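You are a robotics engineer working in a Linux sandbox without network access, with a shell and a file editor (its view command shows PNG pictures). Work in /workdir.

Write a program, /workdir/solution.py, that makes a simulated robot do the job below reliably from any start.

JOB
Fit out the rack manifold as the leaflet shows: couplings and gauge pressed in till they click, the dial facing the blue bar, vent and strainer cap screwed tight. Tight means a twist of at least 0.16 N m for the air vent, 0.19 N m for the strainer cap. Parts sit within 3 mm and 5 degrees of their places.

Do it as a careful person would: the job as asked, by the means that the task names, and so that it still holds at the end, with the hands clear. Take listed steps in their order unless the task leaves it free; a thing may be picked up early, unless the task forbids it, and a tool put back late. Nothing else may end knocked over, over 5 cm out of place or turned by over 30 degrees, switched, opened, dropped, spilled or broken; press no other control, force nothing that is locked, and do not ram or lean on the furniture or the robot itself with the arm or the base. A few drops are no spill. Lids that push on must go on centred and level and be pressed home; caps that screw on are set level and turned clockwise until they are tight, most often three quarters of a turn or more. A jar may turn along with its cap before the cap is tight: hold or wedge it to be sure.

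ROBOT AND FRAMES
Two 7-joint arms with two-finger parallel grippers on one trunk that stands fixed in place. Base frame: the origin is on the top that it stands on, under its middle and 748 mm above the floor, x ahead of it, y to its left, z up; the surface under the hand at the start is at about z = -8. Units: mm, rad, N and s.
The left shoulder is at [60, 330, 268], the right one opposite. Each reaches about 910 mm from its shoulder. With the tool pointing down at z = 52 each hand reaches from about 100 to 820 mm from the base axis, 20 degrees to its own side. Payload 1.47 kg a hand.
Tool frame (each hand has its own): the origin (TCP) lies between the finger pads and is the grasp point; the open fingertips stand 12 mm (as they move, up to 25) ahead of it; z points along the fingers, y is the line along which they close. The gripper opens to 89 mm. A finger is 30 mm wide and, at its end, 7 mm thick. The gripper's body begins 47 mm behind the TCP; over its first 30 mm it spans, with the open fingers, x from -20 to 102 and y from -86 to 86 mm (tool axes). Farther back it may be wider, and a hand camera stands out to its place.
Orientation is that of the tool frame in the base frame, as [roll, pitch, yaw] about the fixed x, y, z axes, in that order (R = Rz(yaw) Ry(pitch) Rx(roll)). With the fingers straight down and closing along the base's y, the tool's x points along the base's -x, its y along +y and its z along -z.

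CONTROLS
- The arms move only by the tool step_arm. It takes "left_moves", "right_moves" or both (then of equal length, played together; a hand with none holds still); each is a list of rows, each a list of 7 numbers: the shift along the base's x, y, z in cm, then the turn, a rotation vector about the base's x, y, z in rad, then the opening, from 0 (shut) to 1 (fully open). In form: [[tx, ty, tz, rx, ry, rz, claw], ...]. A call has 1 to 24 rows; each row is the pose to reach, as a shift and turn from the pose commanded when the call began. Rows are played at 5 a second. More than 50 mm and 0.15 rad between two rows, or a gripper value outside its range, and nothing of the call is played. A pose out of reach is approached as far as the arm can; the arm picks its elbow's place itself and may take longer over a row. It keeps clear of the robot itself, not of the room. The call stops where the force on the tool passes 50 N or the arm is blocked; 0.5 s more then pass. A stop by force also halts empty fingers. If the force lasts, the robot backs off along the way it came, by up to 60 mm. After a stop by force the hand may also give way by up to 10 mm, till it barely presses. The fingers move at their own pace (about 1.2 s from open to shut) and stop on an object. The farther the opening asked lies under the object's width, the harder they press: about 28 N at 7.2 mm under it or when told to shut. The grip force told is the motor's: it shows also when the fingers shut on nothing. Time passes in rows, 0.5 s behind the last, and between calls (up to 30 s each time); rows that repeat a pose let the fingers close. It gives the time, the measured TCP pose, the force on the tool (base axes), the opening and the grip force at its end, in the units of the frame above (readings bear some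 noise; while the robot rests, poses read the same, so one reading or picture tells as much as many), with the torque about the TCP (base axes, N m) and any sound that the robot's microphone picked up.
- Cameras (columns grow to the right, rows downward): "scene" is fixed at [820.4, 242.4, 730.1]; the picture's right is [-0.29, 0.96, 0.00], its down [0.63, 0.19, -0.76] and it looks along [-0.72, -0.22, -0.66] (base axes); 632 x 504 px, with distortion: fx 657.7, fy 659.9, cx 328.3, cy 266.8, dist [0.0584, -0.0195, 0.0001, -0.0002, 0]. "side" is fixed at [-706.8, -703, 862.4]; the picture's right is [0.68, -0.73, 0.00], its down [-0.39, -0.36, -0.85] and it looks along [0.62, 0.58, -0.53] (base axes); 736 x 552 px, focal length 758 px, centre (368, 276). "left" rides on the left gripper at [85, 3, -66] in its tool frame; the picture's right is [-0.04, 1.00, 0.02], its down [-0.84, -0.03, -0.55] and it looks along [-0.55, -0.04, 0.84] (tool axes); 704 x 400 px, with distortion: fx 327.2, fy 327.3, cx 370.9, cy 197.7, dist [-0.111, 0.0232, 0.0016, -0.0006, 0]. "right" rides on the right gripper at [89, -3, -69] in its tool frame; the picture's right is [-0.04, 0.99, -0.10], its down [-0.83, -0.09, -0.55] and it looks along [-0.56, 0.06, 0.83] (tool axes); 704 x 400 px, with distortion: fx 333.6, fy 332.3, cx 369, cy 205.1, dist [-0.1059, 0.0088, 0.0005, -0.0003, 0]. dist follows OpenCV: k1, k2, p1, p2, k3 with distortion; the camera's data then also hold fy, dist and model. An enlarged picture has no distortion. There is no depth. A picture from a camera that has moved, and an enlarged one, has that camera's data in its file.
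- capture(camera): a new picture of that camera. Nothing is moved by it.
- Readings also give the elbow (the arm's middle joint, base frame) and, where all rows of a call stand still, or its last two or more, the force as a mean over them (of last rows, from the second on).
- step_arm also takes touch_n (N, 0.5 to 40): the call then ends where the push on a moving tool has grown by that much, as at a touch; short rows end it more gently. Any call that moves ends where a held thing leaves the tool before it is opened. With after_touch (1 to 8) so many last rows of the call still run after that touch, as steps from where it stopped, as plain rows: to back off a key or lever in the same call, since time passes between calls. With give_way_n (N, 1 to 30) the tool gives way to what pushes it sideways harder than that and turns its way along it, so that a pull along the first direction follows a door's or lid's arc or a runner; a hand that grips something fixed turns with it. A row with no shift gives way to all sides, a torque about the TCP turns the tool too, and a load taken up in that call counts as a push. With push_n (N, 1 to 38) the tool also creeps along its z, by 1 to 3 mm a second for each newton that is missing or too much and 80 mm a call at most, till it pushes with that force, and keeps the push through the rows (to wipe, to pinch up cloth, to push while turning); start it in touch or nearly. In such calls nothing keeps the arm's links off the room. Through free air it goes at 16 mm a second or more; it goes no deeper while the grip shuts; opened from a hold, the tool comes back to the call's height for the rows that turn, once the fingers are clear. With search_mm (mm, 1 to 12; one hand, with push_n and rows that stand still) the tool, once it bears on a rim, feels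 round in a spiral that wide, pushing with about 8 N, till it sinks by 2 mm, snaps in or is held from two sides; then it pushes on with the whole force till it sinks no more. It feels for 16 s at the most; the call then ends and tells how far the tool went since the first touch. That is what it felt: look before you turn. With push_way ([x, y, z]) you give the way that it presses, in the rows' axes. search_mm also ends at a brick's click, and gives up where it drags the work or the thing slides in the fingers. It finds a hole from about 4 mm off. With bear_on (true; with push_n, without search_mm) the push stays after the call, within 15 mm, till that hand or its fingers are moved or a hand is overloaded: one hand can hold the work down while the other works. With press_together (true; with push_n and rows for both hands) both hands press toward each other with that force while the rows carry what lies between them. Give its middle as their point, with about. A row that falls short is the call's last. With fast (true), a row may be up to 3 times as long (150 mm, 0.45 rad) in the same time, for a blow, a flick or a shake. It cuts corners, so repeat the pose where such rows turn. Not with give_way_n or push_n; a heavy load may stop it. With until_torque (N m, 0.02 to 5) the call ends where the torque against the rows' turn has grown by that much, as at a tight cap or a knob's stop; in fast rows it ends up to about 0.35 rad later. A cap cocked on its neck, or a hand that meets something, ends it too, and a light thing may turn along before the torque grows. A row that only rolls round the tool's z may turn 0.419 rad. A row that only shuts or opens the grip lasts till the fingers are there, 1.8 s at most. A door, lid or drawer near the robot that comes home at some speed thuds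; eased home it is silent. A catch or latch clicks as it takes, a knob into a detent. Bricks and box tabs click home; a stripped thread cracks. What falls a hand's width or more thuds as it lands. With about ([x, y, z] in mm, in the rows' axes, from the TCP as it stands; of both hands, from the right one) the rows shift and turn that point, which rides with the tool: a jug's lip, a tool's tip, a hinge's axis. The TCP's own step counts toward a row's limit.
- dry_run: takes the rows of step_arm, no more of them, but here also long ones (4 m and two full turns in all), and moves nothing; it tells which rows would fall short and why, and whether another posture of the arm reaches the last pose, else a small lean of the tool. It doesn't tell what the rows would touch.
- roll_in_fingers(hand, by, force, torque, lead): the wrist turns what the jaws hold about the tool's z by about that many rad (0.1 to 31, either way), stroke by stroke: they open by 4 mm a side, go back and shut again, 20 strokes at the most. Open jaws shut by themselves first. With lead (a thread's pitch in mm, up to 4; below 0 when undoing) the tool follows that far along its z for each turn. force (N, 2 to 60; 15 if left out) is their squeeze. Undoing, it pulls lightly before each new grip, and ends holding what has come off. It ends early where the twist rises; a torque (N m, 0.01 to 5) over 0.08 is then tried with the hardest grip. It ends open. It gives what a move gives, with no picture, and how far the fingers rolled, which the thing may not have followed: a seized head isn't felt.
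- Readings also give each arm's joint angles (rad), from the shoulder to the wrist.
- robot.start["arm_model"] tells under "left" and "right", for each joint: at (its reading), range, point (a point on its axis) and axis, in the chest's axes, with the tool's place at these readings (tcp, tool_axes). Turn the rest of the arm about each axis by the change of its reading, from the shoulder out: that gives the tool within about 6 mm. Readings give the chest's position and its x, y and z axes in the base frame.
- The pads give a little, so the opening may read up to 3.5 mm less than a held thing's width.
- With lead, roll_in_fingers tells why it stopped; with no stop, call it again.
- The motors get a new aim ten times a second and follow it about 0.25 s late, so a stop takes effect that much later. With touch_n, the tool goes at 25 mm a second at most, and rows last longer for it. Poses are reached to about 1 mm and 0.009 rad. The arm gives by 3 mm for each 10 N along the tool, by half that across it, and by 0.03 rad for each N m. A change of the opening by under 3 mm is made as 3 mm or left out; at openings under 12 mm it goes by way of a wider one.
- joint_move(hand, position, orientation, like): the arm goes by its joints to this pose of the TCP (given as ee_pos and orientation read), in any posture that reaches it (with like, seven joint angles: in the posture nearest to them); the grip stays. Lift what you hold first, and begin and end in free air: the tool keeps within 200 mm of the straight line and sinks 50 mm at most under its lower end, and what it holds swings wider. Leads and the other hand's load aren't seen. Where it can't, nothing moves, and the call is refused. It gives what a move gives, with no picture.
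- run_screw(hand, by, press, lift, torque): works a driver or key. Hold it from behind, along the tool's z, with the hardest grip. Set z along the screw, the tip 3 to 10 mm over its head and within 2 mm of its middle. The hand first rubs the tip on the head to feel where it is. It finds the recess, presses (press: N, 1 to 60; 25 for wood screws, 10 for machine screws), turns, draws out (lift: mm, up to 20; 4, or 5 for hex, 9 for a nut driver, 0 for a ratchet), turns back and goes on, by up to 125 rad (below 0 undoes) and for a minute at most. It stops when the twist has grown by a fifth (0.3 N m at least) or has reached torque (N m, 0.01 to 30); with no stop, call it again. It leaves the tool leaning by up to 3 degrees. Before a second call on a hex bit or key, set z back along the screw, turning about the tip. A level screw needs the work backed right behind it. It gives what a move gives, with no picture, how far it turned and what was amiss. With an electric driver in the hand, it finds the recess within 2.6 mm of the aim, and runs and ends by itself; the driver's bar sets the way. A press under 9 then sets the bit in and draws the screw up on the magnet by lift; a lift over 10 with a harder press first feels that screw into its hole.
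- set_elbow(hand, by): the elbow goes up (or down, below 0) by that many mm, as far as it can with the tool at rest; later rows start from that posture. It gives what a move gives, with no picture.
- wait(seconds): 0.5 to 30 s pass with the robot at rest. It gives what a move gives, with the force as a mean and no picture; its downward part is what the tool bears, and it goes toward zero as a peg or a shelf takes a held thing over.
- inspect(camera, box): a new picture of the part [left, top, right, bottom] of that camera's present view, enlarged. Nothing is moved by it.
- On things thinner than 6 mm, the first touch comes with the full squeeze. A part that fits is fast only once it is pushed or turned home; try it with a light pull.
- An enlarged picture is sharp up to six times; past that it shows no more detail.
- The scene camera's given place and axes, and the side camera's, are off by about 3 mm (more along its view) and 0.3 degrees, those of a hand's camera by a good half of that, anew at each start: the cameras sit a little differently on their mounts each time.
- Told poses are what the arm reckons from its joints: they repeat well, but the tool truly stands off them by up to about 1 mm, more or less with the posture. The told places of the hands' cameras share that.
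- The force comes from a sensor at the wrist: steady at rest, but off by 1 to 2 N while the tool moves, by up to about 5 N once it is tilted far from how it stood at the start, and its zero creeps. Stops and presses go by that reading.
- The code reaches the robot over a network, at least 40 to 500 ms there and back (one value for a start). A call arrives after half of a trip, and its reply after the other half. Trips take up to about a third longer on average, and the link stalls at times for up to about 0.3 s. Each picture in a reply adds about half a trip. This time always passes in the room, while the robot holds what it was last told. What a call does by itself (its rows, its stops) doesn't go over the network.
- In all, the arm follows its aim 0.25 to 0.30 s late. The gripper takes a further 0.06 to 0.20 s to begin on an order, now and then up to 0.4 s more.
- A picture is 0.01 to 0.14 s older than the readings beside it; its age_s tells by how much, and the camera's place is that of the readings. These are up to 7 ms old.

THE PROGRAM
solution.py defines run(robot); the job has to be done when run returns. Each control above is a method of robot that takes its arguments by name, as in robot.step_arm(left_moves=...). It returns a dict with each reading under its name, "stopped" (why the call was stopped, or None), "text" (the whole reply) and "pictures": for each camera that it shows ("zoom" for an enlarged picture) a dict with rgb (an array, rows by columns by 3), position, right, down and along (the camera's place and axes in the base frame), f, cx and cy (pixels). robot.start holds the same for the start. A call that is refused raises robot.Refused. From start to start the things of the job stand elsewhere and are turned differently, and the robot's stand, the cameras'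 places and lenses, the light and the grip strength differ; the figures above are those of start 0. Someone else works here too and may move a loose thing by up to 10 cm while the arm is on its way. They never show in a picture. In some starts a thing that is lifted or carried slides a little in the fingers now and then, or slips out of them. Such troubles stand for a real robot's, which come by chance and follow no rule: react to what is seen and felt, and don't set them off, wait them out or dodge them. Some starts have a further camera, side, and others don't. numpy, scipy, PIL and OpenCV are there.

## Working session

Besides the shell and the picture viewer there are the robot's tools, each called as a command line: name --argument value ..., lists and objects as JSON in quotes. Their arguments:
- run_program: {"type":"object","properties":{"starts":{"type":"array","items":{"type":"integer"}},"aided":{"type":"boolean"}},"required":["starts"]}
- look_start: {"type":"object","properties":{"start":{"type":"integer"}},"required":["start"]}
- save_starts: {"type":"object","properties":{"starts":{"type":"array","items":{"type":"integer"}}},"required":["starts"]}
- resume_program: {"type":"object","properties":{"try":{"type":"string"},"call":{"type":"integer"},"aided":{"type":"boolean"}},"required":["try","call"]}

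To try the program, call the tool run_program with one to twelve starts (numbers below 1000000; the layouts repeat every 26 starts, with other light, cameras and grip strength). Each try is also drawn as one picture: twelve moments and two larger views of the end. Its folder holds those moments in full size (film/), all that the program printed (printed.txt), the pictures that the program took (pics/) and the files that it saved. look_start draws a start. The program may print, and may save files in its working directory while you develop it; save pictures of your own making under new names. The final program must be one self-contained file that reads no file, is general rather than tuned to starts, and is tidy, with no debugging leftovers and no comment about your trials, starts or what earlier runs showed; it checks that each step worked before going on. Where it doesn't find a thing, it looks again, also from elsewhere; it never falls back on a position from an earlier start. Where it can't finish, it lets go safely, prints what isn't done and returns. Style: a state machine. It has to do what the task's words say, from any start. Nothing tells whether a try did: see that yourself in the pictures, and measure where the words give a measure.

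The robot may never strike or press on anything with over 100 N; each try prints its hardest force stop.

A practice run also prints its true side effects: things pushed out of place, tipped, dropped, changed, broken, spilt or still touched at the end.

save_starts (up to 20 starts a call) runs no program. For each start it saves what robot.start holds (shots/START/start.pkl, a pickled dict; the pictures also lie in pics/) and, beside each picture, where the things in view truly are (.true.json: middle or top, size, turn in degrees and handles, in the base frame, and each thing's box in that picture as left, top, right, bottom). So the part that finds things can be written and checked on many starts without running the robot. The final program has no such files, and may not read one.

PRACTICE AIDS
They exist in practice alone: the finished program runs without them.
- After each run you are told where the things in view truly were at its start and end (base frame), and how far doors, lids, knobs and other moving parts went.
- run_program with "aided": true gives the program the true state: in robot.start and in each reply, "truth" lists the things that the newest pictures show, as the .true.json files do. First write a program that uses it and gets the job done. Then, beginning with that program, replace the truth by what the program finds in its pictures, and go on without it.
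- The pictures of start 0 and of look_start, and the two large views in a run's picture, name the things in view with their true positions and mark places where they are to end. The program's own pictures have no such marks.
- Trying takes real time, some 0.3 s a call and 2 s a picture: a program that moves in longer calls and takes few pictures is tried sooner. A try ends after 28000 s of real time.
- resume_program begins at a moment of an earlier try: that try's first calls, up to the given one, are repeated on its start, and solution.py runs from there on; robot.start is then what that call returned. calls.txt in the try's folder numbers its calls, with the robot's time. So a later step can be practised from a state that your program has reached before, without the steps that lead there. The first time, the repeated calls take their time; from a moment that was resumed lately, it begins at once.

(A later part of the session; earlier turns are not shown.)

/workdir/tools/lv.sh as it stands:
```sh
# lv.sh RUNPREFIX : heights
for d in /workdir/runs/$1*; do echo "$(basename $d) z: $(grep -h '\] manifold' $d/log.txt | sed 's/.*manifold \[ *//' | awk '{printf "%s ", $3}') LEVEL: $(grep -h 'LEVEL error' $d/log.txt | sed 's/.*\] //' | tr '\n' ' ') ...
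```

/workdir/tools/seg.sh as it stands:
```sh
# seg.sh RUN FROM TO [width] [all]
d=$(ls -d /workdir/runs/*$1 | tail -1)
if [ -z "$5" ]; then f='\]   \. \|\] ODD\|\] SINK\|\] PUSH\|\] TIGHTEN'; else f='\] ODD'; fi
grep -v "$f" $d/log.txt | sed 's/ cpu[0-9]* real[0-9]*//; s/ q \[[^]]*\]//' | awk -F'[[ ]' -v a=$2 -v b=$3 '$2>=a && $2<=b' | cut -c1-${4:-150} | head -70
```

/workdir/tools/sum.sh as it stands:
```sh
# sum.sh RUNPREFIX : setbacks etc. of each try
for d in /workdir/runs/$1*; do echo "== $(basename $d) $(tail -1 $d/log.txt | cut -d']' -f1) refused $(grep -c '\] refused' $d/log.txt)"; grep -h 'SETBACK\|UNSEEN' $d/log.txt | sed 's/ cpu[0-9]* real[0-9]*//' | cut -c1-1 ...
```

run_program --starts '[221,222,223,224]'

```text
start 221: the program ran to its end; ended at 1393 s after 616 calls; force stops 1, the hardest at 50 N; side effects: none; picture: runs/042_start221/film.png
truly, at the start (base frame, mm): mesh strainer middle [244.0, 314.0, 20.0], turned -82.0 degrees; blue port coupling middle [205.0, 286.0, 7.0], turned 142.0 degrees; blue port coupling middle [585.0, 240.0, 7.0], turned 81.0 degrees; blue port coupling middle [360.0, 411.0, 7.0], turned 171.0 degrees; red port coupling middle [308.0, 349.0, 7.0], turned 103.0 degrees; red port coupling middle [525.0, 466.0, 7.0], turned 31.0 degrees; red port coupling middle [484.0, 621.0, 7.0], turned 160.0 degrees; strainer cap middle [112.0, -148.0, 8.0], turned 137.0 degrees; air vent middle [17.0, 120.0, 9.0], turned -130.0 degrees; push-in gauge middle [178.0, 213.0, 6.0], turned 17.0 degrees; manifold leaflet middle [559.0, 20.0, 126.0], turned -140.0 degrees
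truly, at the end (base frame, mm): mesh strainer middle [303.0, 182.0, 69.0], turned -86.0 degrees; blue port coupling middle [356.0, 229.0, 74.0], turned -160.0 degrees; blue port coupling middle [395.0, 263.0, 75.0], turned -161.0 degrees; blue port coupling middle [434.0, 298.0, 74.0], turned 68.0 degrees; red port coupling middle [437.0, 217.0, 75.0], turned -89.0 degrees; red port coupling middle [398.0, 182.0, 74.0], turned -118.0 degrees; red port coupling middle [476.0, 251.0, 74.0], turned 65.0 degrees; strainer cap middle [303.0, 182.0, 87.0], turned -68.0 degrees; air vent middle [250.0, 135.0, 77.0], turned -65.0 degrees; push-in gauge middle [317.0, 110.0, 87.0], turned -139.0 degrees

start 222: the program ran to its end; ended at 1487 s after 697 calls; force stops 0; side effects: none; picture: runs/042_start222/film.png
truly, at the start (base frame, mm): mesh strainer middle [126.0, -523.0, 20.0], turned -22.0 degrees; blue port coupling middle [319.0, 237.0, 6.0], turned 52.0 degrees; blue port coupling middle [184.0, -156.0, 6.0], turned 26.0 degrees; blue port coupling middle [209.0, 89.0, 6.0], turned 177.0 degrees; red port coupling middle [400.0, -36.0, 6.0], turned -159.0 degrees; red port coupling middle [498.0, 108.0, 6.0], turned -170.0 degrees; red port coupling middle [395.0, -222.0, 6.0], turned 177.0 degrees; strainer cap middle [463.0, -524.0, 7.0], turned 44.0 degrees; air vent middle [397.0, -401.0, 9.0], turned -27.0 degrees; push-in gauge middle [186.0, -259.0, 6.0], turned -37.0 degrees; manifold leaflet middle [565.0, -203.0, 129.0], turned -96.0 degrees
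truly, at the end (base frame, mm): mesh strainer middle [266.0, -267.0, 70.0], turned 62.0 degrees; blue port coupling middle [272.0, -195.0, 76.0], turned -3.0 degrees; blue port coupling middle [283.0, -89.0, 76.0], turned -166.0 degrees; blue port coupling middle [277.0, -142.0, 76.0], turned -170.0 degrees; red port coupling middle [346.0, -95.0, 76.0], turned 34.0 degrees; red port coupling middle [341.0, -148.0, 76.0], turned -90.0 degrees; red port coupling middle [336.0, -201.0, 76.0], turned 69.0 degrees; strainer cap middle [265.0, -267.0, 89.0], turned -2.0 degrees; air vent middle [258.0, -339.0, 78.0], turned 50.0 degrees; push-in gauge middle [326.0, -312.0, 88.0], turned -96.0 degrees

start 223: the program ran to its end; ended at 1175 s after 553 calls; force stops 0; side effects: none; picture: runs/042_start223/film.png
truly, at the start (base frame, mm): mesh strainer middle [169.0, -222.0, 23.0], turned -40.0 degrees; blue port coupling middle [538.0, -4.0, 10.0], turned 25.0 degrees; blue port coupling middle [397.0, -79.0, 27.0], turned -122.0 degrees; blue port coupling middle [426.0, 61.0, 10.0], turned -44.0 degrees; red port coupling middle [182.0, 91.0, 10.0], turned 46.0 degrees; red port coupling middle [195.0, 244.0, 10.0], turned 37.0 degrees; red port coupling middle [460.0, -43.0, 10.0], turned 45.0 degrees; strainer cap middle [208.0, -297.0, 11.0], turned 39.0 degrees; air vent middle [429.0, -283.0, 12.0], turned 84.0 degrees; push-in gauge middle [443.0, -163.0, 9.0], turned -124.0 degrees; manifold leaflet middle [616.0, -285.0, 123.0], turned -89.0 degrees; thread tape roll middle [692.0, 199.0, 6.0], turned -79.0 degrees
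truly, at the end (base frame, mm): mesh strainer middle [292.0, -260.0, 74.0], turned -18.0 degrees; blue port coupling middle [295.0, -78.0, 81.0], turned -160.0 degrees; blue port coupling middle [293.0, -186.0, 80.0], turned -146.0 degrees; blue port coupling middle [293.0, -132.0, 80.0], turned 178.0 degrees; red port coupling middle [358.0, -133.0, 80.0], turned -179.0 degrees; red port coupling middle [357.0, -187.0, 80.0], turned -45.0 degrees; red port coupling middle [358.0, -79.0, 80.0], turned 20.0 degrees; strainer cap middle [291.0, -259.0, 93.0], turned -138.0 degrees; air vent middle [290.0, -333.0, 82.0], turned -70.0 degrees; push-in gauge middle [356.0, -300.0, 92.0], turned -91.0 degrees

start 224: the program ran to its end; ended at 1175 s after 540 calls; force stops 1, the hardest at 50 N; side effects: none; picture: runs/042_start224/film.png
truly, at the start (base frame, mm): mesh strainer middle [355.0, -315.0, 24.0], turned 60.0 degrees; blue port coupling middle [351.0, 114.0, 10.0], turned 167.0 degrees; blue port coupling middle [166.0, -253.0, 10.0], turned -29.0 degrees; blue port coupling middle [343.0, -35.0, 10.0], turned -146.0 degrees; red port coupling middle [257.0, 78.0, 10.0], turned -149.0 degrees; red port coupling middle [435.0, -79.0, 10.0], turned -58.0 degrees; red port coupling middle [229.0, -180.0, 10.0], turned 145.0 degrees; strainer cap middle [705.0, -353.0, 11.0], turned -141.0 degrees; air vent middle [751.0, -428.0, 12.0], turned -55.0 degrees; push-in gauge middle [572.0, -604.0, 10.0], turned 108.0 degrees; manifold leaflet middle [612.0, -20.0, 129.0], turned -50.0 degrees
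truly, at the end (base frame, mm): mesh strainer middle [430.0, -277.0, 76.0], turned 82.0 degrees; blue port coupling middle [339.0, -186.0, 81.0], turned -85.0 degrees; blue port coupling middle [377.0, -225.0, 81.0], turned 34.0 degrees; blue port coupling middle [300.0, -147.0, 81.0], turned 157.0 degrees; red port coupling middle [346.0, -101.0, 82.0], turned 46.0 degrees; red port coupling middle [385.0, -139.0, 81.0], turned 45.0 degrees; red port coupling middle [424.0, -178.0, 81.0], turned -162.0 degrees; strainer cap middle [430.0, -277.0, 95.0], turned 29.0 degrees; air vent middle [483.0, -330.0, 83.0], turned -102.0 degrees; push-in gauge middle [505.0, -258.0, 94.0], turned -45.0 degrees
```

```bash
cd /workdir && bash tools/lv.sh 042; bash tools/sum.sh 042; grep -h 'SCREWED\|PRESSED' runs/042*/log.txt | sed 's/.*\] //' | tr '\n' ';'; grep -h -B3 -A3 'passed\|50 N' runs/042*/log.txt | sed 's/ cpu[0-9]* real[0-9]*//; s/ q \[[^]]*\]//' | cut -c1-250
```

```text
042_start221 z: -7.97 -5.72 -4.17  LEVEL: 1.55 1.56  BENCH: -0.15 0.06 -0.05 -0.79 -0.25 -0.22 -0.91 -0.54 -0.11  PRESS: -1.89 -1.19 -1.46 -1.29 -0.03 -0.13  SEAT: -0.1 
042_start222 z: -5.62 -4.78 -4.77  LEVEL: 0.12 -0.09  BENCH: -0.22 -0.33 -0.38 -0.04 0.1 -0.01 -0.7 -0.21 -0.23 -0.62  PRESS: -1.46 -1.33 -1.42 -1.47 -1.31 -0.03 -0.15  SEAT: -0.06 
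042_start223 z: -3.48 -1.35 -1.87  LEVEL: -0.54 -0.5  BENCH: 0.19 -0.23 -0.4 -0.32 -0.64 -0.87 -0.49  PRESS: -1.25 -1.57 -1.36 -0.18 -0.39  SEAT: -0.28 
042_start224 z: -1.79 -1.94 -1.75  LEVEL: 0.02 0.36  BENCH: -0.25 -0.15 -0.15 0.16 -0.53 -0.55 -0.99 -0.47  PRESS: -1.16 -1.01 0.03 -0.39  SEAT: -0.08 
== 042_start221 [614 1393s cpu174 real1134 refused 2
[122 286s] SETBACK Misplaced the left jaws read 11 mm instead of 23 mm
[342 761s] SETBACK NoWay no room for the right arm
[343 762s] SETBACK NoWay no room for the right arm
== 042_start222 [695 1487s cpu175 real1215 refused 2
[138 303s] SETBACK Misplaced the left jaws read 11 mm instead of 23 mm
[166 378s] UNSEEN
[227 492s] SETBACK Setback the left arm was stopped on its way
== 042_start223 [552 1175s cpu120 real934 refused 1
== 042_start224 [539 1174s cpu125 real943 refused 1
PRESSED -0.55;PRESSED -0.45;PRESSED -0.45;PRESSED -0.35;SCREWED 17.31 0.29;SCREWED 29.4 0.25;PRESSED -0.7;PRESSED -0.33;PRESSED -0.43;PRESSED -0.23;PRESSED -0.53;PRESSED -0.23;SCREWED 20.37 0.29;SCREWED 29.33 0.29;PRESSED -0.24;PRESSED -0.45;PRESSED -0.35;PRESSED -0.35;SCREWED 15.7 0.31;SCREWED 26.38 0.26;PRESSED -0.44;PRESSED 0.01;PRESSED 0.11;SCREWED 15.95 0.32;SCREWED 25.26 0.28;PRESSED -0.67;[388 845s] PUSH 26.0 130.8 [-0.2 -1.3 25.7] False
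[389 846s]   . step_ r  [355.5, 228.8, 130.3] F [-0.6, -0.3, 29.5] T [0.05, -0.03, 0.0] w 0.0 22.1  
[389 846s] PUSH 30.0 130.3 [-0.5 -0.1 29.4] False
[390 848s]   . step_ r  [354.8, 227.8, 127.0] F [0.4, -1.2, 1.3] T [-0.01, 0.01, 0.0] w 0.0 21.7 stopped in row 2 (right hand): the force on the tool passed its limit at 50 N (the readings are from after the stop); the commande {'heard': 'snap'}
[390 848s] PUSH 34.0 127.0 [ 0.5 -1.   1.2] True
[391 850s]   . step_ r  [354.7, 228.3, 126.8] F [0.7, 1.8, 13.5] T [0.11, -0.01, 0.01] w 0.0 21.9  
[392 852s]   . step_ r  [354.8, 228.3, 126.9] F [-0.1, 0.3, 2.7] T [0.04, 0.0, 0.0] w 0.0 21.5  
--
[140 319s] PUSH 22.0 139.3 [ 0.3 -0.1 21.9] False
[141 321s]   . step_ l  [384.7, -140.2, 139.2] F [0.5, 0.1, 25.6] T [-0.03, 0.06, 0.02] w 0.0 22.2  
[141 321s] PUSH 26.0 139.2 [ 0.  -0.1 25.8] False
[142 322s]   . step_ l  [384.0, -139.3, 135.3] F [0.0, 1.8, 2.1] T [0.0, 0.08, 0.02] w 0.0 23.4 stopped in row 4 (left hand): the force on the tool passed its limit at 50 N (the readings are from after the stop); the commanded {'heard': 'snap'}
[142 322s] PUSH 30.0 135.3 [-0.5  1.6  2.3] True
[143 324s]   . step_ l  [384.2, -139.5, 135.1] F [0.2, -0.8, 12.6] T [-0.08, -0.03, 0.04] w 0.0 22.3  
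[144 326s]   . step_ l  [384.1, -139.5, 135.2] F [0.5, -0.5, 3.9] T [-0.04, 0.06, 0.02] w 0.0 22.3  
```

```bash
cd /workdir && bash tools/seg.sh 042_start221 330 352 230 all; echo; bash tools/seg.sh 042_start222 218 232 260 all
```

```text
[330 721s]   . joint r  [322.0, 194.9, 413.3] F [-0.9, -0.6, -0.2] T [0.09, -0.14, -0.02] w 32.5 0.0  
[332 724s]   . joint r  [244.8, 38.7, 427.6] F [0.2, -0.1, -0.9] T [0.02, 0.03, 0.0] w 32.5 0.0  
[333 727s]   . joint r  [233.0, 167.5, 300.2] F [0.1, 0.0, -0.6] T [0.01, 0.02, 0.0] w 32.5 0.0  
[334 729s]   . joint r  [200.4, 241.3, 153.7] F [-0.4, -0.2, -1.1] T [0.07, -0.05, -0.02] w 32.5 0.0  
[336 732s]   . joint r  [276.8, 207.2, 110.1] F [-0.2, 2.7, -2.6] T [0.04, 0.21, 0.22] w 32.5 0.0  
[338 735s]   . joint r  [253.4, 283.6, 152.1] F [0.0, 0.9, -1.2] T [-0.09, 0.07, 0.06] w 32.5 0.0  
[340 738s]   . joint r  [238.9, 250.5, 152.7] F [0.2, 1.1, -1.3] T [-0.08, 0.08, 0.07] w 32.5 0.1  
[341 738s] CREDIBLE 1.58 0.96 -21.69
[341 738s] STRAY blue coupling [204.81 285.46   5.86] [ 0.78 -0.62  0.02] True [0.95] 1.32
[341 738s] STATE choose blue 3
[341 738s] PLAN blue coupling [204.65 285.47   7.18] lying right blue 3 cost 5.29 z [-0.94  0.   -0.34] x [ 0.34  0.   -0.94] open 39.69
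[341 738s] STATE pick blue 3
[342 761s]   . step_ r  [238.8, 250.6, 152.6] F [0.2, 1.1, -1.1] T [-0.09, 0.08, 0.08] w 39.6 0.3  
[342 761s] SETBACK NoWay no room for the right arm
[342 761s] STATE recover blue 3
[343 762s]   . step_ r  [238.8, 250.6, 152.6] F [0.0, 1.1, -1.1] T [-0.09, 0.06, 0.07] w 39.6 0.0  
[343 762s] STATE choose blue 3
[343 762s] PLAN blue coupling [204.65 285.47   7.18] lying right blue 3 cost 7.29 z [-0.94  0.   -0.34] x [ 0.34  0.   -0.94] open 39.69
[343 762s] STATE pick blue 3
[343 762s] SETBACK NoWay no room for the right arm
[343 762s] STATE recover blue 3
[344 765s]   . step_ r  [238.8, 250.6, 152.6] F [0.2, 1.2, -1.1] T [-0.1, 0.08, 0.08] w 39.6 0.0  
[344 765s] STATE choose blue 3
[344 765s] PLAN blue coupling [204.65 285.47   7.18] lying right blue 3 cost 6.94 z [-0.8   0.18 -0.57] x [ 0.56 -0.13 -0.82] open 30.69
[344 765s] STATE pick blue 3
[345 768s]   . step_ r  [238.8, 250.6, 152.5] F [0.3, 1.1, -1.1] T [-0.09, 0.09, 0.07] w 30.4 0.0  
[346 770s]   . joint r  [227.4, 273.8, 101.4] F [0.5, 1.3, -1.7] T [-0.1, 0.2, 0.13] w 30.4 0.0  
[347 770s] TRUE blue coupling [204.91 285.92   7.18]
[348 772s]   . step_ r  [227.4, 273.8, 101.6] F [0.5, 1.2, -1.7] T [-0.08, 0.2, 0.12] w 30.4 0.1  
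[349 775s]   . step_ r {'touch_n': 3.0} [227.7, 275.2, 45.2] F [0.3, 1.6, -1.5] T [-0.14, 0.15, 0.15] w 30.4 0.1  
[350 777s]   . step_ r {'touch_n': 3.0} [228.0, 274.9, 33.6] F [0.7, 1.4, -1.4] T [-0.11, 0.19, 0.14] w 30.4 0.0  
[351 780s]   . step_ r {'touch_n': 3.0} [228.2, 275.2, 28.3] F [0.3, 1.1, -0.8] T [-0.13, 0.17, 0.15] w 30.4 0.0 stopped in row 9 (right hand): the force on the tool changed by as much as was asked; the commanded pose now lies on 
[351 780s] BENCH error -0.91
[352 781s]   . step_ r {'touch_n': 3.0} [227.0, 274.6, 30.2] F [0.3, 1.7, -1.6] T [-0.14, 0.17, 0.15] w 30.4 0.1  

[218 475s]   . joint l  [377.8, -202.4, 147.7] F [0.2, -0.1, -0.6] T [0.01, 0.03, 0.0] w 39.9 0.1  
[219 478s]   . joint l  [408.9, -221.9, 95.7] F [0.7, -0.2, -1.0] T [0.02, 0.13, 0.0] w 39.9 0.1  
[220 478s] TRUE red coupling [ 394.97 -221.98    6.85]
[221 480s]   . step_ l  [407.8, -222.9, 95.4] F [0.5, -0.3, -1.0] T [0.03, 0.12, -0.01] w 39.9 0.0  
[222 483s]   . step_ l {'touch_n': 3.0} [408.1, -222.2, 39.0] F [1.0, 0.0, -0.8] T [-0.01, 0.17, 0.02] w 39.9 0.0  
[223 485s]   . step_ l {'touch_n': 3.0} [407.5, -223.1, 26.9] F [0.8, 0.0, -0.7] T [0.0, 0.14, 0.01] w 39.9 0.0  
[224 487s]   . step_ l {'touch_n': 3.0} [408.0, -223.1, 23.0] F [0.2, 0.5, -0.3] T [0.02, 0.09, 0.02] w 39.9 0.6 stopped in row 8 (left hand): the force on the tool changed by as much as was asked; the commanded pose now lies on the row's line 
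[224 487s] BENCH error -0.04
[225 489s]   . step_ l {'touch_n': 3.0} [407.7, -222.4, 26.0] F [0.6, 0.0, -0.9] T [0.0, 0.11, 0.0] w 39.9 0.1  
[226 490s]   . step_ l  [407.7, -222.5, 25.9] F [0.8, -0.2, -0.6] T [-0.01, 0.14, 0.01] w 23.1 28.2  
[226 490s] TAKE miss [ 0.4   0.31 -0.38] width 23.1 23.24
[227 492s]   . step_ l  [408.2, -222.9, 92.7] F [0.6, 0.0, -0.5] T [-0.01, 0.11, 0.0] w 10.7 0.1 stopped in row 5 (left hand): the held thing left the tool; the commanded pose is now the measured one 
[227 492s] SETBACK Setback the left arm was stopped on its way
[227 492s] STATE recover red 3
[227 492s] STATE find red 3
[228 494s]   . joint l  [363.3, -170.8, 186.5] F [0.3, 0.0, -1.0] T [-0.05, 0.09, -0.02] w 10.7 0.0  
[230 496s]   . joint l  [422.6, -191.6, 219.6] F [0.5, -0.3, -1.0] T [-0.01, 0.11, -0.04] w 10.7 0.0  
[232 500s]   . joint l  [390.9, -236.6, 152.5] F [-0.1, -0.2, -0.3] T [0.03, -0.02, 0.0] w 10.7 0.1  
```

run_program --starts '[225,226,227,228,229,230,231,232,233]'

```text
start 225: the program ran to its end; ended at 1589 s after 687 calls; force stops 2, the hardest at 50 N; side effects: none; picture: runs/043_start225/film.png
truly, at the start (base frame, mm): mesh strainer middle [155.0, -577.0, 16.0], turned -96.0 degrees; blue port coupling middle [360.0, -281.0, 2.0], turned -111.0 degrees; blue port coupling middle [425.0, 136.0, 2.0], turned 152.0 degrees; blue port coupling middle [220.0, -128.0, 2.0], turned -156.0 degrees; red port coupling middle [377.0, -190.0, 2.0], turned -53.0 degrees; red port coupling middle [192.0, -1.0, 2.0], turned 46.0 degrees; red port coupling middle [431.0, -61.0, 2.0], turned 158.0 degrees; strainer cap middle [167.0, -354.0, 3.0], turned -16.0 degrees; air vent middle [72.0, -469.0, 4.0], turned -114.0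 degrees; push-in gauge middle [388.0, -446.0, 1.0], turned -23.0 degrees
truly, at the end (base frame, mm): mesh strainer middle [258.0, -375.0, 67.0], turned -51.0 degrees; blue port coupling middle [257.0, -245.0, 73.0], turned 1.0 degrees; blue port coupling middle [256.0, -190.0, 73.0], turned 89.0 degrees; blue port coupling middle [257.0, -300.0, 73.0], turned -10.0 degrees; red port coupling middle [323.0, -299.0, 73.0], turned 43.0 degrees; red port coupling middle [322.0, -244.0, 73.0], turned 158.0 degrees; red port coupling middle [322.0, -190.0, 73.0], turned 26.0 degrees; strainer cap middle [258.0, -374.0, 86.0], turned -47.0 degrees; air vent middle [259.0, -449.0, 75.0], turned -46.0 degrees; push-in gauge middle [324.0, -413.0, 86.0], turned -89.0 degrees

start 226: the program ran to its end; ended at 1652 s after 729 calls; force stops 0; side effects: none; picture: runs/043_start226/film.png
truly, at the start (base frame, mm): mesh strainer middle [381.0, 84.0, 19.0], turned -79.0 degrees; blue port coupling middle [226.0, 99.0, 6.0], turned 107.0 degrees; blue port coupling middle [669.0, 536.0, 6.0], turned 122.0 degrees; blue port coupling middle [557.0, 320.0, 6.0], turned 109.0 degrees; red port coupling middle [557.0, 618.0, 6.0], turned -159.0 degrees; red port coupling middle [510.0, 217.0, 6.0], turned -93.0 degrees; red port coupling middle [282.0, 317.0, 6.0], turned -150.0 degrees; strainer cap middle [686.0, 377.0, 7.0], turned 0.0 degrees; air vent middle [134.0, 60.0, 9.0], turned 106.0 degrees; push-in gauge middle [187.0, 259.0, 6.0], turned -34.0 degrees; manifold leaflet middle [593.0, 83.0, 134.0], turned -130.0 degrees
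truly, at the end (base frame, mm): mesh strainer middle [323.0, 226.0, 68.0], turned -74.0 degrees; blue port coupling middle [399.0, 321.0, 74.0], turned -109.0 degrees; blue port coupling middle [432.0, 361.0, 74.0], turned 29.0 degrees; blue port coupling middle [367.0, 280.0, 74.0], turned 119.0 degrees; red port coupling middle [415.0, 241.0, 74.0], turned -110.0 degrees; red port coupling middle [480.0, 322.0, 74.0], turned -11.0 degrees; red port coupling middle [447.0, 281.0, 74.0], turned -111.0 degrees; strainer cap middle [322.0, 226.0, 86.0], turned -158.0 degrees; air vent middle [278.0, 171.0, 76.0], turned 21.0 degrees; push-in gauge middle [347.0, 157.0, 86.0], turned -129.0 degrees

start 227: the program ran to its end; ended at 1122 s after 557 calls; force stops 0; side effects: none; picture: runs/043_start227/film.png
truly, at the start (base frame, mm): mesh strainer middle [247.0, 339.0, 23.0], turned 57.0 degrees; blue port coupling middle [624.0, 621.0, 10.0], turned 87.0 degrees; blue port coupling middle [612.0, 300.0, 10.0], turned -48.0 degrees; blue port coupling middle [544.0, 209.0, 10.0], turned 24.0 degrees; red port coupling middle [377.0, 517.0, 10.0], turned -103.0 degrees; red port coupling middle [468.0, 403.0, 10.0], turned 152.0 degrees; red port coupling middle [502.0, 483.0, 10.0], turned -176.0 degrees; strainer cap middle [76.0, -63.0, 11.0], turned 37.0 degrees; air vent middle [54.0, 96.0, 12.0], turned 40.0 degrees; push-in gauge middle [340.0, 405.0, 9.0], turned 113.0 degrees; manifold leaflet middle [615.0, 58.0, 127.0], turned -147.0 degrees
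truly, at the end (base frame, mm): mesh strainer middle [320.0, 224.0, 74.0], turned 74.0 degrees; blue port coupling middle [458.0, 339.0, 80.0], turned 65.0 degrees; blue port coupling middle [376.0, 271.0, 80.0], turned -117.0 degrees; blue port coupling middle [417.0, 305.0, 80.0], turned 132.0 degrees; red port coupling middle [499.0, 290.0, 80.0], turned 72.0 degrees; red port coupling middle [417.0, 222.0, 80.0], turned -108.0 degrees; red port coupling middle [458.0, 257.0, 81.0], turned -95.0 degrees; strainer cap middle [320.0, 224.0, 93.0], turned -158.0 degrees; air vent middle [264.0, 177.0, 82.0], turned 58.0 degrees; push-in gauge middle [332.0, 149.0, 92.0], turned -141.0 degrees

start 228: the program ran to its end; ended at 1433 s after 654 calls; force stops 0; side effects: none; picture: runs/043_start228/film.png
truly, at the start (base frame, mm): mesh strainer middle [202.0, 251.0, 24.0], turned 53.0 degrees; blue port coupling middle [619.0, 259.0, 11.0], turned -126.0 degrees; blue port coupling middle [262.0, 389.0, 11.0], turned 152.0 degrees; blue port coupling middle [454.0, 148.0, 11.0], turned -65.0 degrees; red port coupling middle [350.0, 416.0, 11.0], turned 52.0 degrees; red port coupling middle [756.0, 446.0, 11.0], turned 125.0 degrees; red port coupling middle [750.0, 326.0, 11.0], turned 118.0 degrees; strainer cap middle [330.0, 321.0, 12.0], turned -121.0 degrees; air vent middle [39.0, 202.0, 13.0], turned 9.0 degrees; push-in gauge middle [353.0, 69.0, 10.0], turned -81.0 degrees; manifold leaflet middle [614.0, 54.0, 141.0], turned -138.0 degrees
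truly, at the end (base frame, mm): mesh strainer middle [312.0, 190.0, 73.0], turned 51.0 degrees; blue port coupling middle [441.0, 305.0, 78.0], turned 68.0 degrees; blue port coupling middle [403.0, 271.0, 78.0], turned 41.0 degrees; blue port coupling middle [364.0, 237.0, 78.0], turned -39.0 degrees; red port coupling middle [482.0, 259.0, 78.0], turned -112.0 degrees; red port coupling middle [444.0, 225.0, 78.0], turned -116.0 degrees; red port coupling middle [406.0, 191.0, 78.0], turned -139.0 degrees; strainer cap middle [312.0, 189.0, 90.0], turned 170.0 degrees; air vent middle [260.0, 142.0, 80.0], turned -5.0 degrees; push-in gauge middle [326.0, 118.0, 90.0], turned -138.0 degrees

start 229: the program ran to its end; ended at 1449 s after 628 calls; force stops 0; side effects: none; picture: runs/043_start229/film.png
truly, at the start (base frame, mm): mesh strainer middle [501.0, -308.0, 19.0], turned 79.0 degrees; blue port coupling middle [350.0, 71.0, 5.0], turned -133.0 degrees; blue port coupling middle [85.0, 139.0, 5.0], turned -82.0 degrees; blue port coupling middle [158.0, -236.0, 5.0], turned 45.0 degrees; red port coupling middle [428.0, -355.0, 5.0], turned -141.0 degrees; red port coupling middle [250.0, 145.0, 5.0], turned -102.0 degrees; red port coupling middle [364.0, 1.0, 5.0], turned -160.0 degrees; strainer cap middle [258.0, -190.0, 6.0], turned -121.0 degrees; air vent middle [463.0, -178.0, 7.0], turned 175.0 degrees; push-in gauge middle [412.0, -105.0, 5.0], turned -114.0 degrees; manifold leaflet middle [640.0, -60.0, 122.0], turned -53.0 degrees; thread tape roll middle [443.0, 287.0, 1.0], turned -88.0 degrees
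truly, at the end (base frame, mm): mesh strainer middle [365.0, -235.0, 69.0], turned 73.0 degrees; blue port coupling middle [251.0, -97.0, 75.0], turned 174.0 degrees; blue port coupling middle [319.0, -179.0, 75.0], turned 26.0 degrees; blue port coupling middle [285.0, -138.0, 75.0], turned 117.0 degrees; red port coupling middle [368.0, -139.0, 75.0], turned 51.0 degrees; red port coupling middle [300.0, -56.0, 75.0], turned 109.0 degrees; red port coupling middle [335.0, -98.0, 76.0], turned 66.0 degrees; strainer cap middle [365.0, -236.0, 88.0], turned 25.0 degrees; air vent middle [412.0, -292.0, 77.0], turned 14.0 degrees; push-in gauge middle [440.0, -225.0, 87.0], turned -50.0 degrees

start 230: the program ran to its end; ended at 1259 s after 580 calls; force stops 0; side effects: none; picture: runs/043_start230/film.png
truly, at the start (base frame, mm): mesh strainer middle [162.0, -595.0, 22.0], turned -172.0 degrees; blue port coupling middle [154.0, 67.0, 9.0], turned -32.0 degrees; blue port coupling middle [194.0, -276.0, 9.0], turned -77.0 degrees; blue port coupling middle [387.0, -56.0, 9.0], turned -100.0 degrees; red port coupling middle [28.0, -161.0, 9.0], turned 148.0 degrees; red port coupling middle [216.0, 179.0, 9.0], turned -140.0 degrees; red port coupling middle [421.0, 41.0, 9.0], turned -122.0 degrees; strainer cap middle [173.0, -470.0, 10.0], turned 108.0 degrees; air vent middle [460.0, -535.0, 11.0], turned 103.0 degrees; push-in gauge middle [367.0, -469.0, 8.0], turned -94.0 degrees; manifold leaflet middle [580.0, -201.0, 139.0], turned -101.0 degrees
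truly, at the end (base frame, mm): mesh strainer middle [249.0, -301.0, 72.0], turned -49.0 degrees; blue port coupling middle [257.0, -231.0, 77.0], turned 154.0 degrees; blue port coupling middle [264.0, -178.0, 77.0], turned -165.0 degrees; blue port coupling middle [270.0, -126.0, 77.0], turned 61.0 degrees; red port coupling middle [326.0, -186.0, 77.0], turned 170.0 degrees; red port coupling middle [320.0, -238.0, 77.0], turned -52.0 degrees; red port coupling middle [332.0, -134.0, 77.0], turned 35.0 degrees; strainer cap middle [249.0, -302.0, 90.0], turned -51.0 degrees; air vent middle [241.0, -373.0, 79.0], turned -165.0 degrees; push-in gauge middle [308.0, -347.0, 89.0], turned -96.0 degrees

start 231: the program ran to its end; ended at 1492 s after 657 calls; force stops 0; side effects: none; picture: runs/043_start231/film.png
truly, at the start (base frame, mm): mesh strainer middle [200.0, -514.0, 18.0], turned 42.0 degrees; blue port coupling middle [335.0, 0.0, 5.0], turned 1.0 degrees; blue port coupling middle [415.0, 137.0, 5.0], turned 157.0 degrees; blue port coupling middle [208.0, -149.0, 5.0], turned -95.0 degrees; red port coupling middle [185.0, 244.0, 5.0], turned -77.0 degrees; red port coupling middle [458.0, 32.0, 5.0], turned -53.0 degrees; red port coupling middle [157.0, 73.0, 5.0], turned -164.0 degrees; strainer cap middle [460.0, -441.0, 6.0], turned 100.0 degrees; air vent middle [397.0, -287.0, 7.0], turned -130.0 degrees; push-in gauge middle [350.0, -604.0, 4.0], turned -11.0 degrees; manifold leaflet middle [623.0, -285.0, 124.0], turned -89.0 degrees; thread tape roll middle [692.0, 145.0, 2.0], turned -82.0 degrees; parts carton middle [647.0, 322.0, 39.0], turned -141.0 degrees
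truly, at the end (base frame, mm): mesh strainer middle [296.0, -238.0, 66.0], turned 109.0 degrees; blue port coupling middle [295.0, -169.0, 71.0], turned 156.0 degrees; blue port coupling middle [296.0, -67.0, 71.0], turned -162.0 degrees; blue port coupling middle [296.0, -118.0, 71.0], turned -180.0 degrees; red port coupling middle [356.0, -169.0, 72.0], turned -68.0 degrees; red port coupling middle [357.0, -67.0, 71.0], turned 46.0 degrees; red port coupling middle [356.0, -118.0, 71.0], turned 12.0 degrees; strainer cap middle [295.0, -238.0, 84.0], turned -92.0 degrees; air vent middle [295.0, -308.0, 73.0], turned -54.0 degrees; push-in gauge middle [357.0, -276.0, 83.0], turned -90.0 degrees

start 232: the program ran to its end; ended at 1244 s after 598 calls; force stops 1, the hardest at 50 N; side effects: none; picture: runs/043_start232/film.png
truly, at the start (base frame, mm): mesh strainer middle [368.0, -75.0, 18.0], turned 142.0 degrees; blue port coupling middle [218.0, -28.0, 5.0], turned 8.0 degrees; blue port coupling middle [159.0, -106.0, 5.0], turned -59.0 degrees; blue port coupling middle [26.0, 124.0, 5.0], turned -86.0 degrees; red port coupling middle [322.0, -331.0, 5.0], turned 82.0 degrees; red port coupling middle [180.0, 168.0, 5.0], turned 131.0 degrees; red port coupling middle [78.0, -108.0, 5.0], turned 12.0 degrees; strainer cap middle [280.0, 60.0, 6.0], turned -101.0 degrees; air vent middle [523.0, -279.0, 7.0], turned -62.0 degrees; push-in gauge middle [186.0, -213.0, 4.0], turned 115.0 degrees; manifold leaflet middle [557.0, 7.0, 123.0], turned -54.0 degrees
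truly, at the end (base frame, mm): mesh strainer middle [337.0, -249.0, 69.0], turned 135.0 degrees; blue port coupling middle [292.0, -192.0, 75.0], turned 24.0 degrees; blue port coupling middle [258.0, -150.0, 75.0], turned -29.0 degrees; blue port coupling middle [225.0, -108.0, 76.0], turned 130.0 degrees; red port coupling middle [309.0, -109.0, 75.0], turned -28.0 degrees; red port coupling middle [275.0, -67.0, 75.0], turned -7.0 degrees; red port coupling middle [342.0, -152.0, 75.0], turned -9.0 degrees; strainer cap middle [338.0, -250.0, 88.0], turned 102.0 degrees; air vent middle [383.0, -307.0, 77.0], turned 109.0 degrees; push-in gauge middle [413.0, -240.0, 87.0], turned -51.0 degrees

start 233: the program ran to its end; ended at 1177 s after 536 calls; force stops 1, the hardest at 50 N; side effects: none; picture: runs/043_start233/film.png
truly, at the start (base frame, mm): mesh strainer middle [416.0, -531.0, 20.0], turned 156.0 degrees; blue port coupling middle [197.0, -56.0, 7.0], turned 43.0 degrees; blue port coupling middle [264.0, -401.0, 7.0], turned 123.0 degrees; blue port coupling middle [119.0, -23.0, 7.0], turned 67.0 degrees; red port coupling middle [415.0, 278.0, 7.0], turned -62.0 degrees; red port coupling middle [164.0, -130.0, 7.0], turned 169.0 degrees; red port coupling middle [423.0, 156.0, 7.0], turned 76.0 degrees; strainer cap middle [124.0, 91.0, 8.0], turned 91.0 degrees; air vent middle [416.0, -347.0, 9.0], turned 161.0 degrees; push-in gauge middle [185.0, -266.0, 6.0], turned 171.0 degrees; manifold leaflet middle [568.0, -198.0, 121.0], turned -86.0 degrees
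truly, at the end (base frame, mm): mesh strainer middle [302.0, -221.0, 71.0], turned -108.0 degrees; blue port coupling middle [283.0, -41.0, 77.0], turned -151.0 degrees; blue port coupling middle [294.0, -147.0, 77.0], turned -62.0 degrees; blue port coupling middle [289.0, -94.0, 77.0], turned -152.0 degrees; red port coupling middle [358.0, -141.0, 77.0], turned -175.0 degrees; red port coupling middle [352.0, -88.0, 77.0], turned -177.0 degrees; red port coupling middle [347.0, -34.0, 77.0], turned 31.0 degrees; strainer cap middle [302.0, -220.0, 90.0], turned -143.0 degrees; air vent middle [310.0, -293.0, 79.0], turned 91.0 degrees; push-in gauge middle [371.0, -252.0, 89.0], turned -84.0 degrees
```

```bash
cd /workdir && cp -r src bak/src_043; bash tools/sum.sh 043; cat runs/04[23]*/printed.txt | head; for d in runs/043*; do echo "$(basename $d) $(grep -h 'SCREWED\|PRESSED\|SEATED' $d/log.txt | sed 's/.*\] //; s/PRESSED/P/' | tr '\n' ';')"; done
```

```text
== 043_start225 [686 1589s cpu152 real1342 refused 1
[166 388s] UNSEEN
[273 611s] UNSEEN
== 043_start226 [727 1652s cpu262 real1443 refused 2
[75 196s] SETBACK Misplaced the left jaws read 11 mm instead of 23 mm
[148 355s] SETBACK Setback the left arm was stopped: stopped (left hand): the held thing left the tool; the commanded pose is now 
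[319 710s] SETBACK Setback the right arm fell short of its pose
[362 818s] SETBACK Setback the left arm was stopped: stopped (left hand): the held thing left the tool; the commanded pose is now 
[469 1025s] SETBACK Setback the right arm was stopped: stopped (right hand): the held thing left the tool; the commanded pose is n
== 043_start227 [557 1122s cpu125 real1039 refused 0
[422 831s] SETBACK Setback the air vent has moved
== 043_start228 [654 1433s cpu173 real1250 refused 0
[189 426s] SETBACK Setback the left arm was stopped: stopped (left hand): the held thing left the tool; the commanded pose is now 
[512 1105s] SETBACK Setback the air vent has moved
== 043_start229 [628 1449s cpu135 real1212 refused 0
== 043_start230 [579 1259s cpu121 real1113 refused 1
== 043_start231 [656 1492s cpu181 real1252 refused 1
[386 828s] SETBACK Misplaced the right jaws read 30 mm instead of 42 mm
[482 1063s] SETBACK Setback the left arm was stopped on its way
[579 1309s] SETBACK Setback the right arm was stopped on its way
== 043_start232 [597 1244s cpu166 real1155 refused 1
== 043_start233 [536 1177s cpu112 real1045 refused 0
043_start225 P -0.46;P -0.36;P -0.56;P -0.56;P -0.46;SEATED -0.55;SCREWED 17.62 0.29;SCREWED 25.72 0.25;P -0.61;
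043_start226 P -0.77;P -0.97;P -0.87;SEATED 0.14;SCREWED 21.27 0.33;SCREWED 28.88 0.28;P -0.42;
043_start227 P -0.66;SEATED -0.32;SCREWED 16.27 0.3;SCREWED 20.99 0.28;P -0.58;
043_start228 P -0.13;P -0.13;P -0.13;SEATED -0.53;SCREWED 20.1 0.29;SCREWED 22.03 0.25;P -0.33;
043_start229 P -0.55;P -0.15;SEATED -0.25;SCREWED 22.05 0.34;SCREWED 23.96 0.26;P -0.36;
043_start230 P -0.47;P -0.57;P -0.87;SEATED -0.41;SCREWED 22.61 0.34;SCREWED 26.17 0.29;P -0.59;
043_start231 P -0.71;P -0.41;P -0.21;SEATED -0.04;SCREWED 22.73 0.32;SCREWED 21.72 0.24;P -0.36;
043_start232 P -0.53;P -0.33;P -0.33;SEATED 0.08;SCREWED 21.48 0.29;SCREWED 23.82 0.26;P -0.72;
043_start233 P -0.17;SEATED 0.16;SCREWED 21.83 0.3;SCREWED 28.38 0.25;P -0.26;
```

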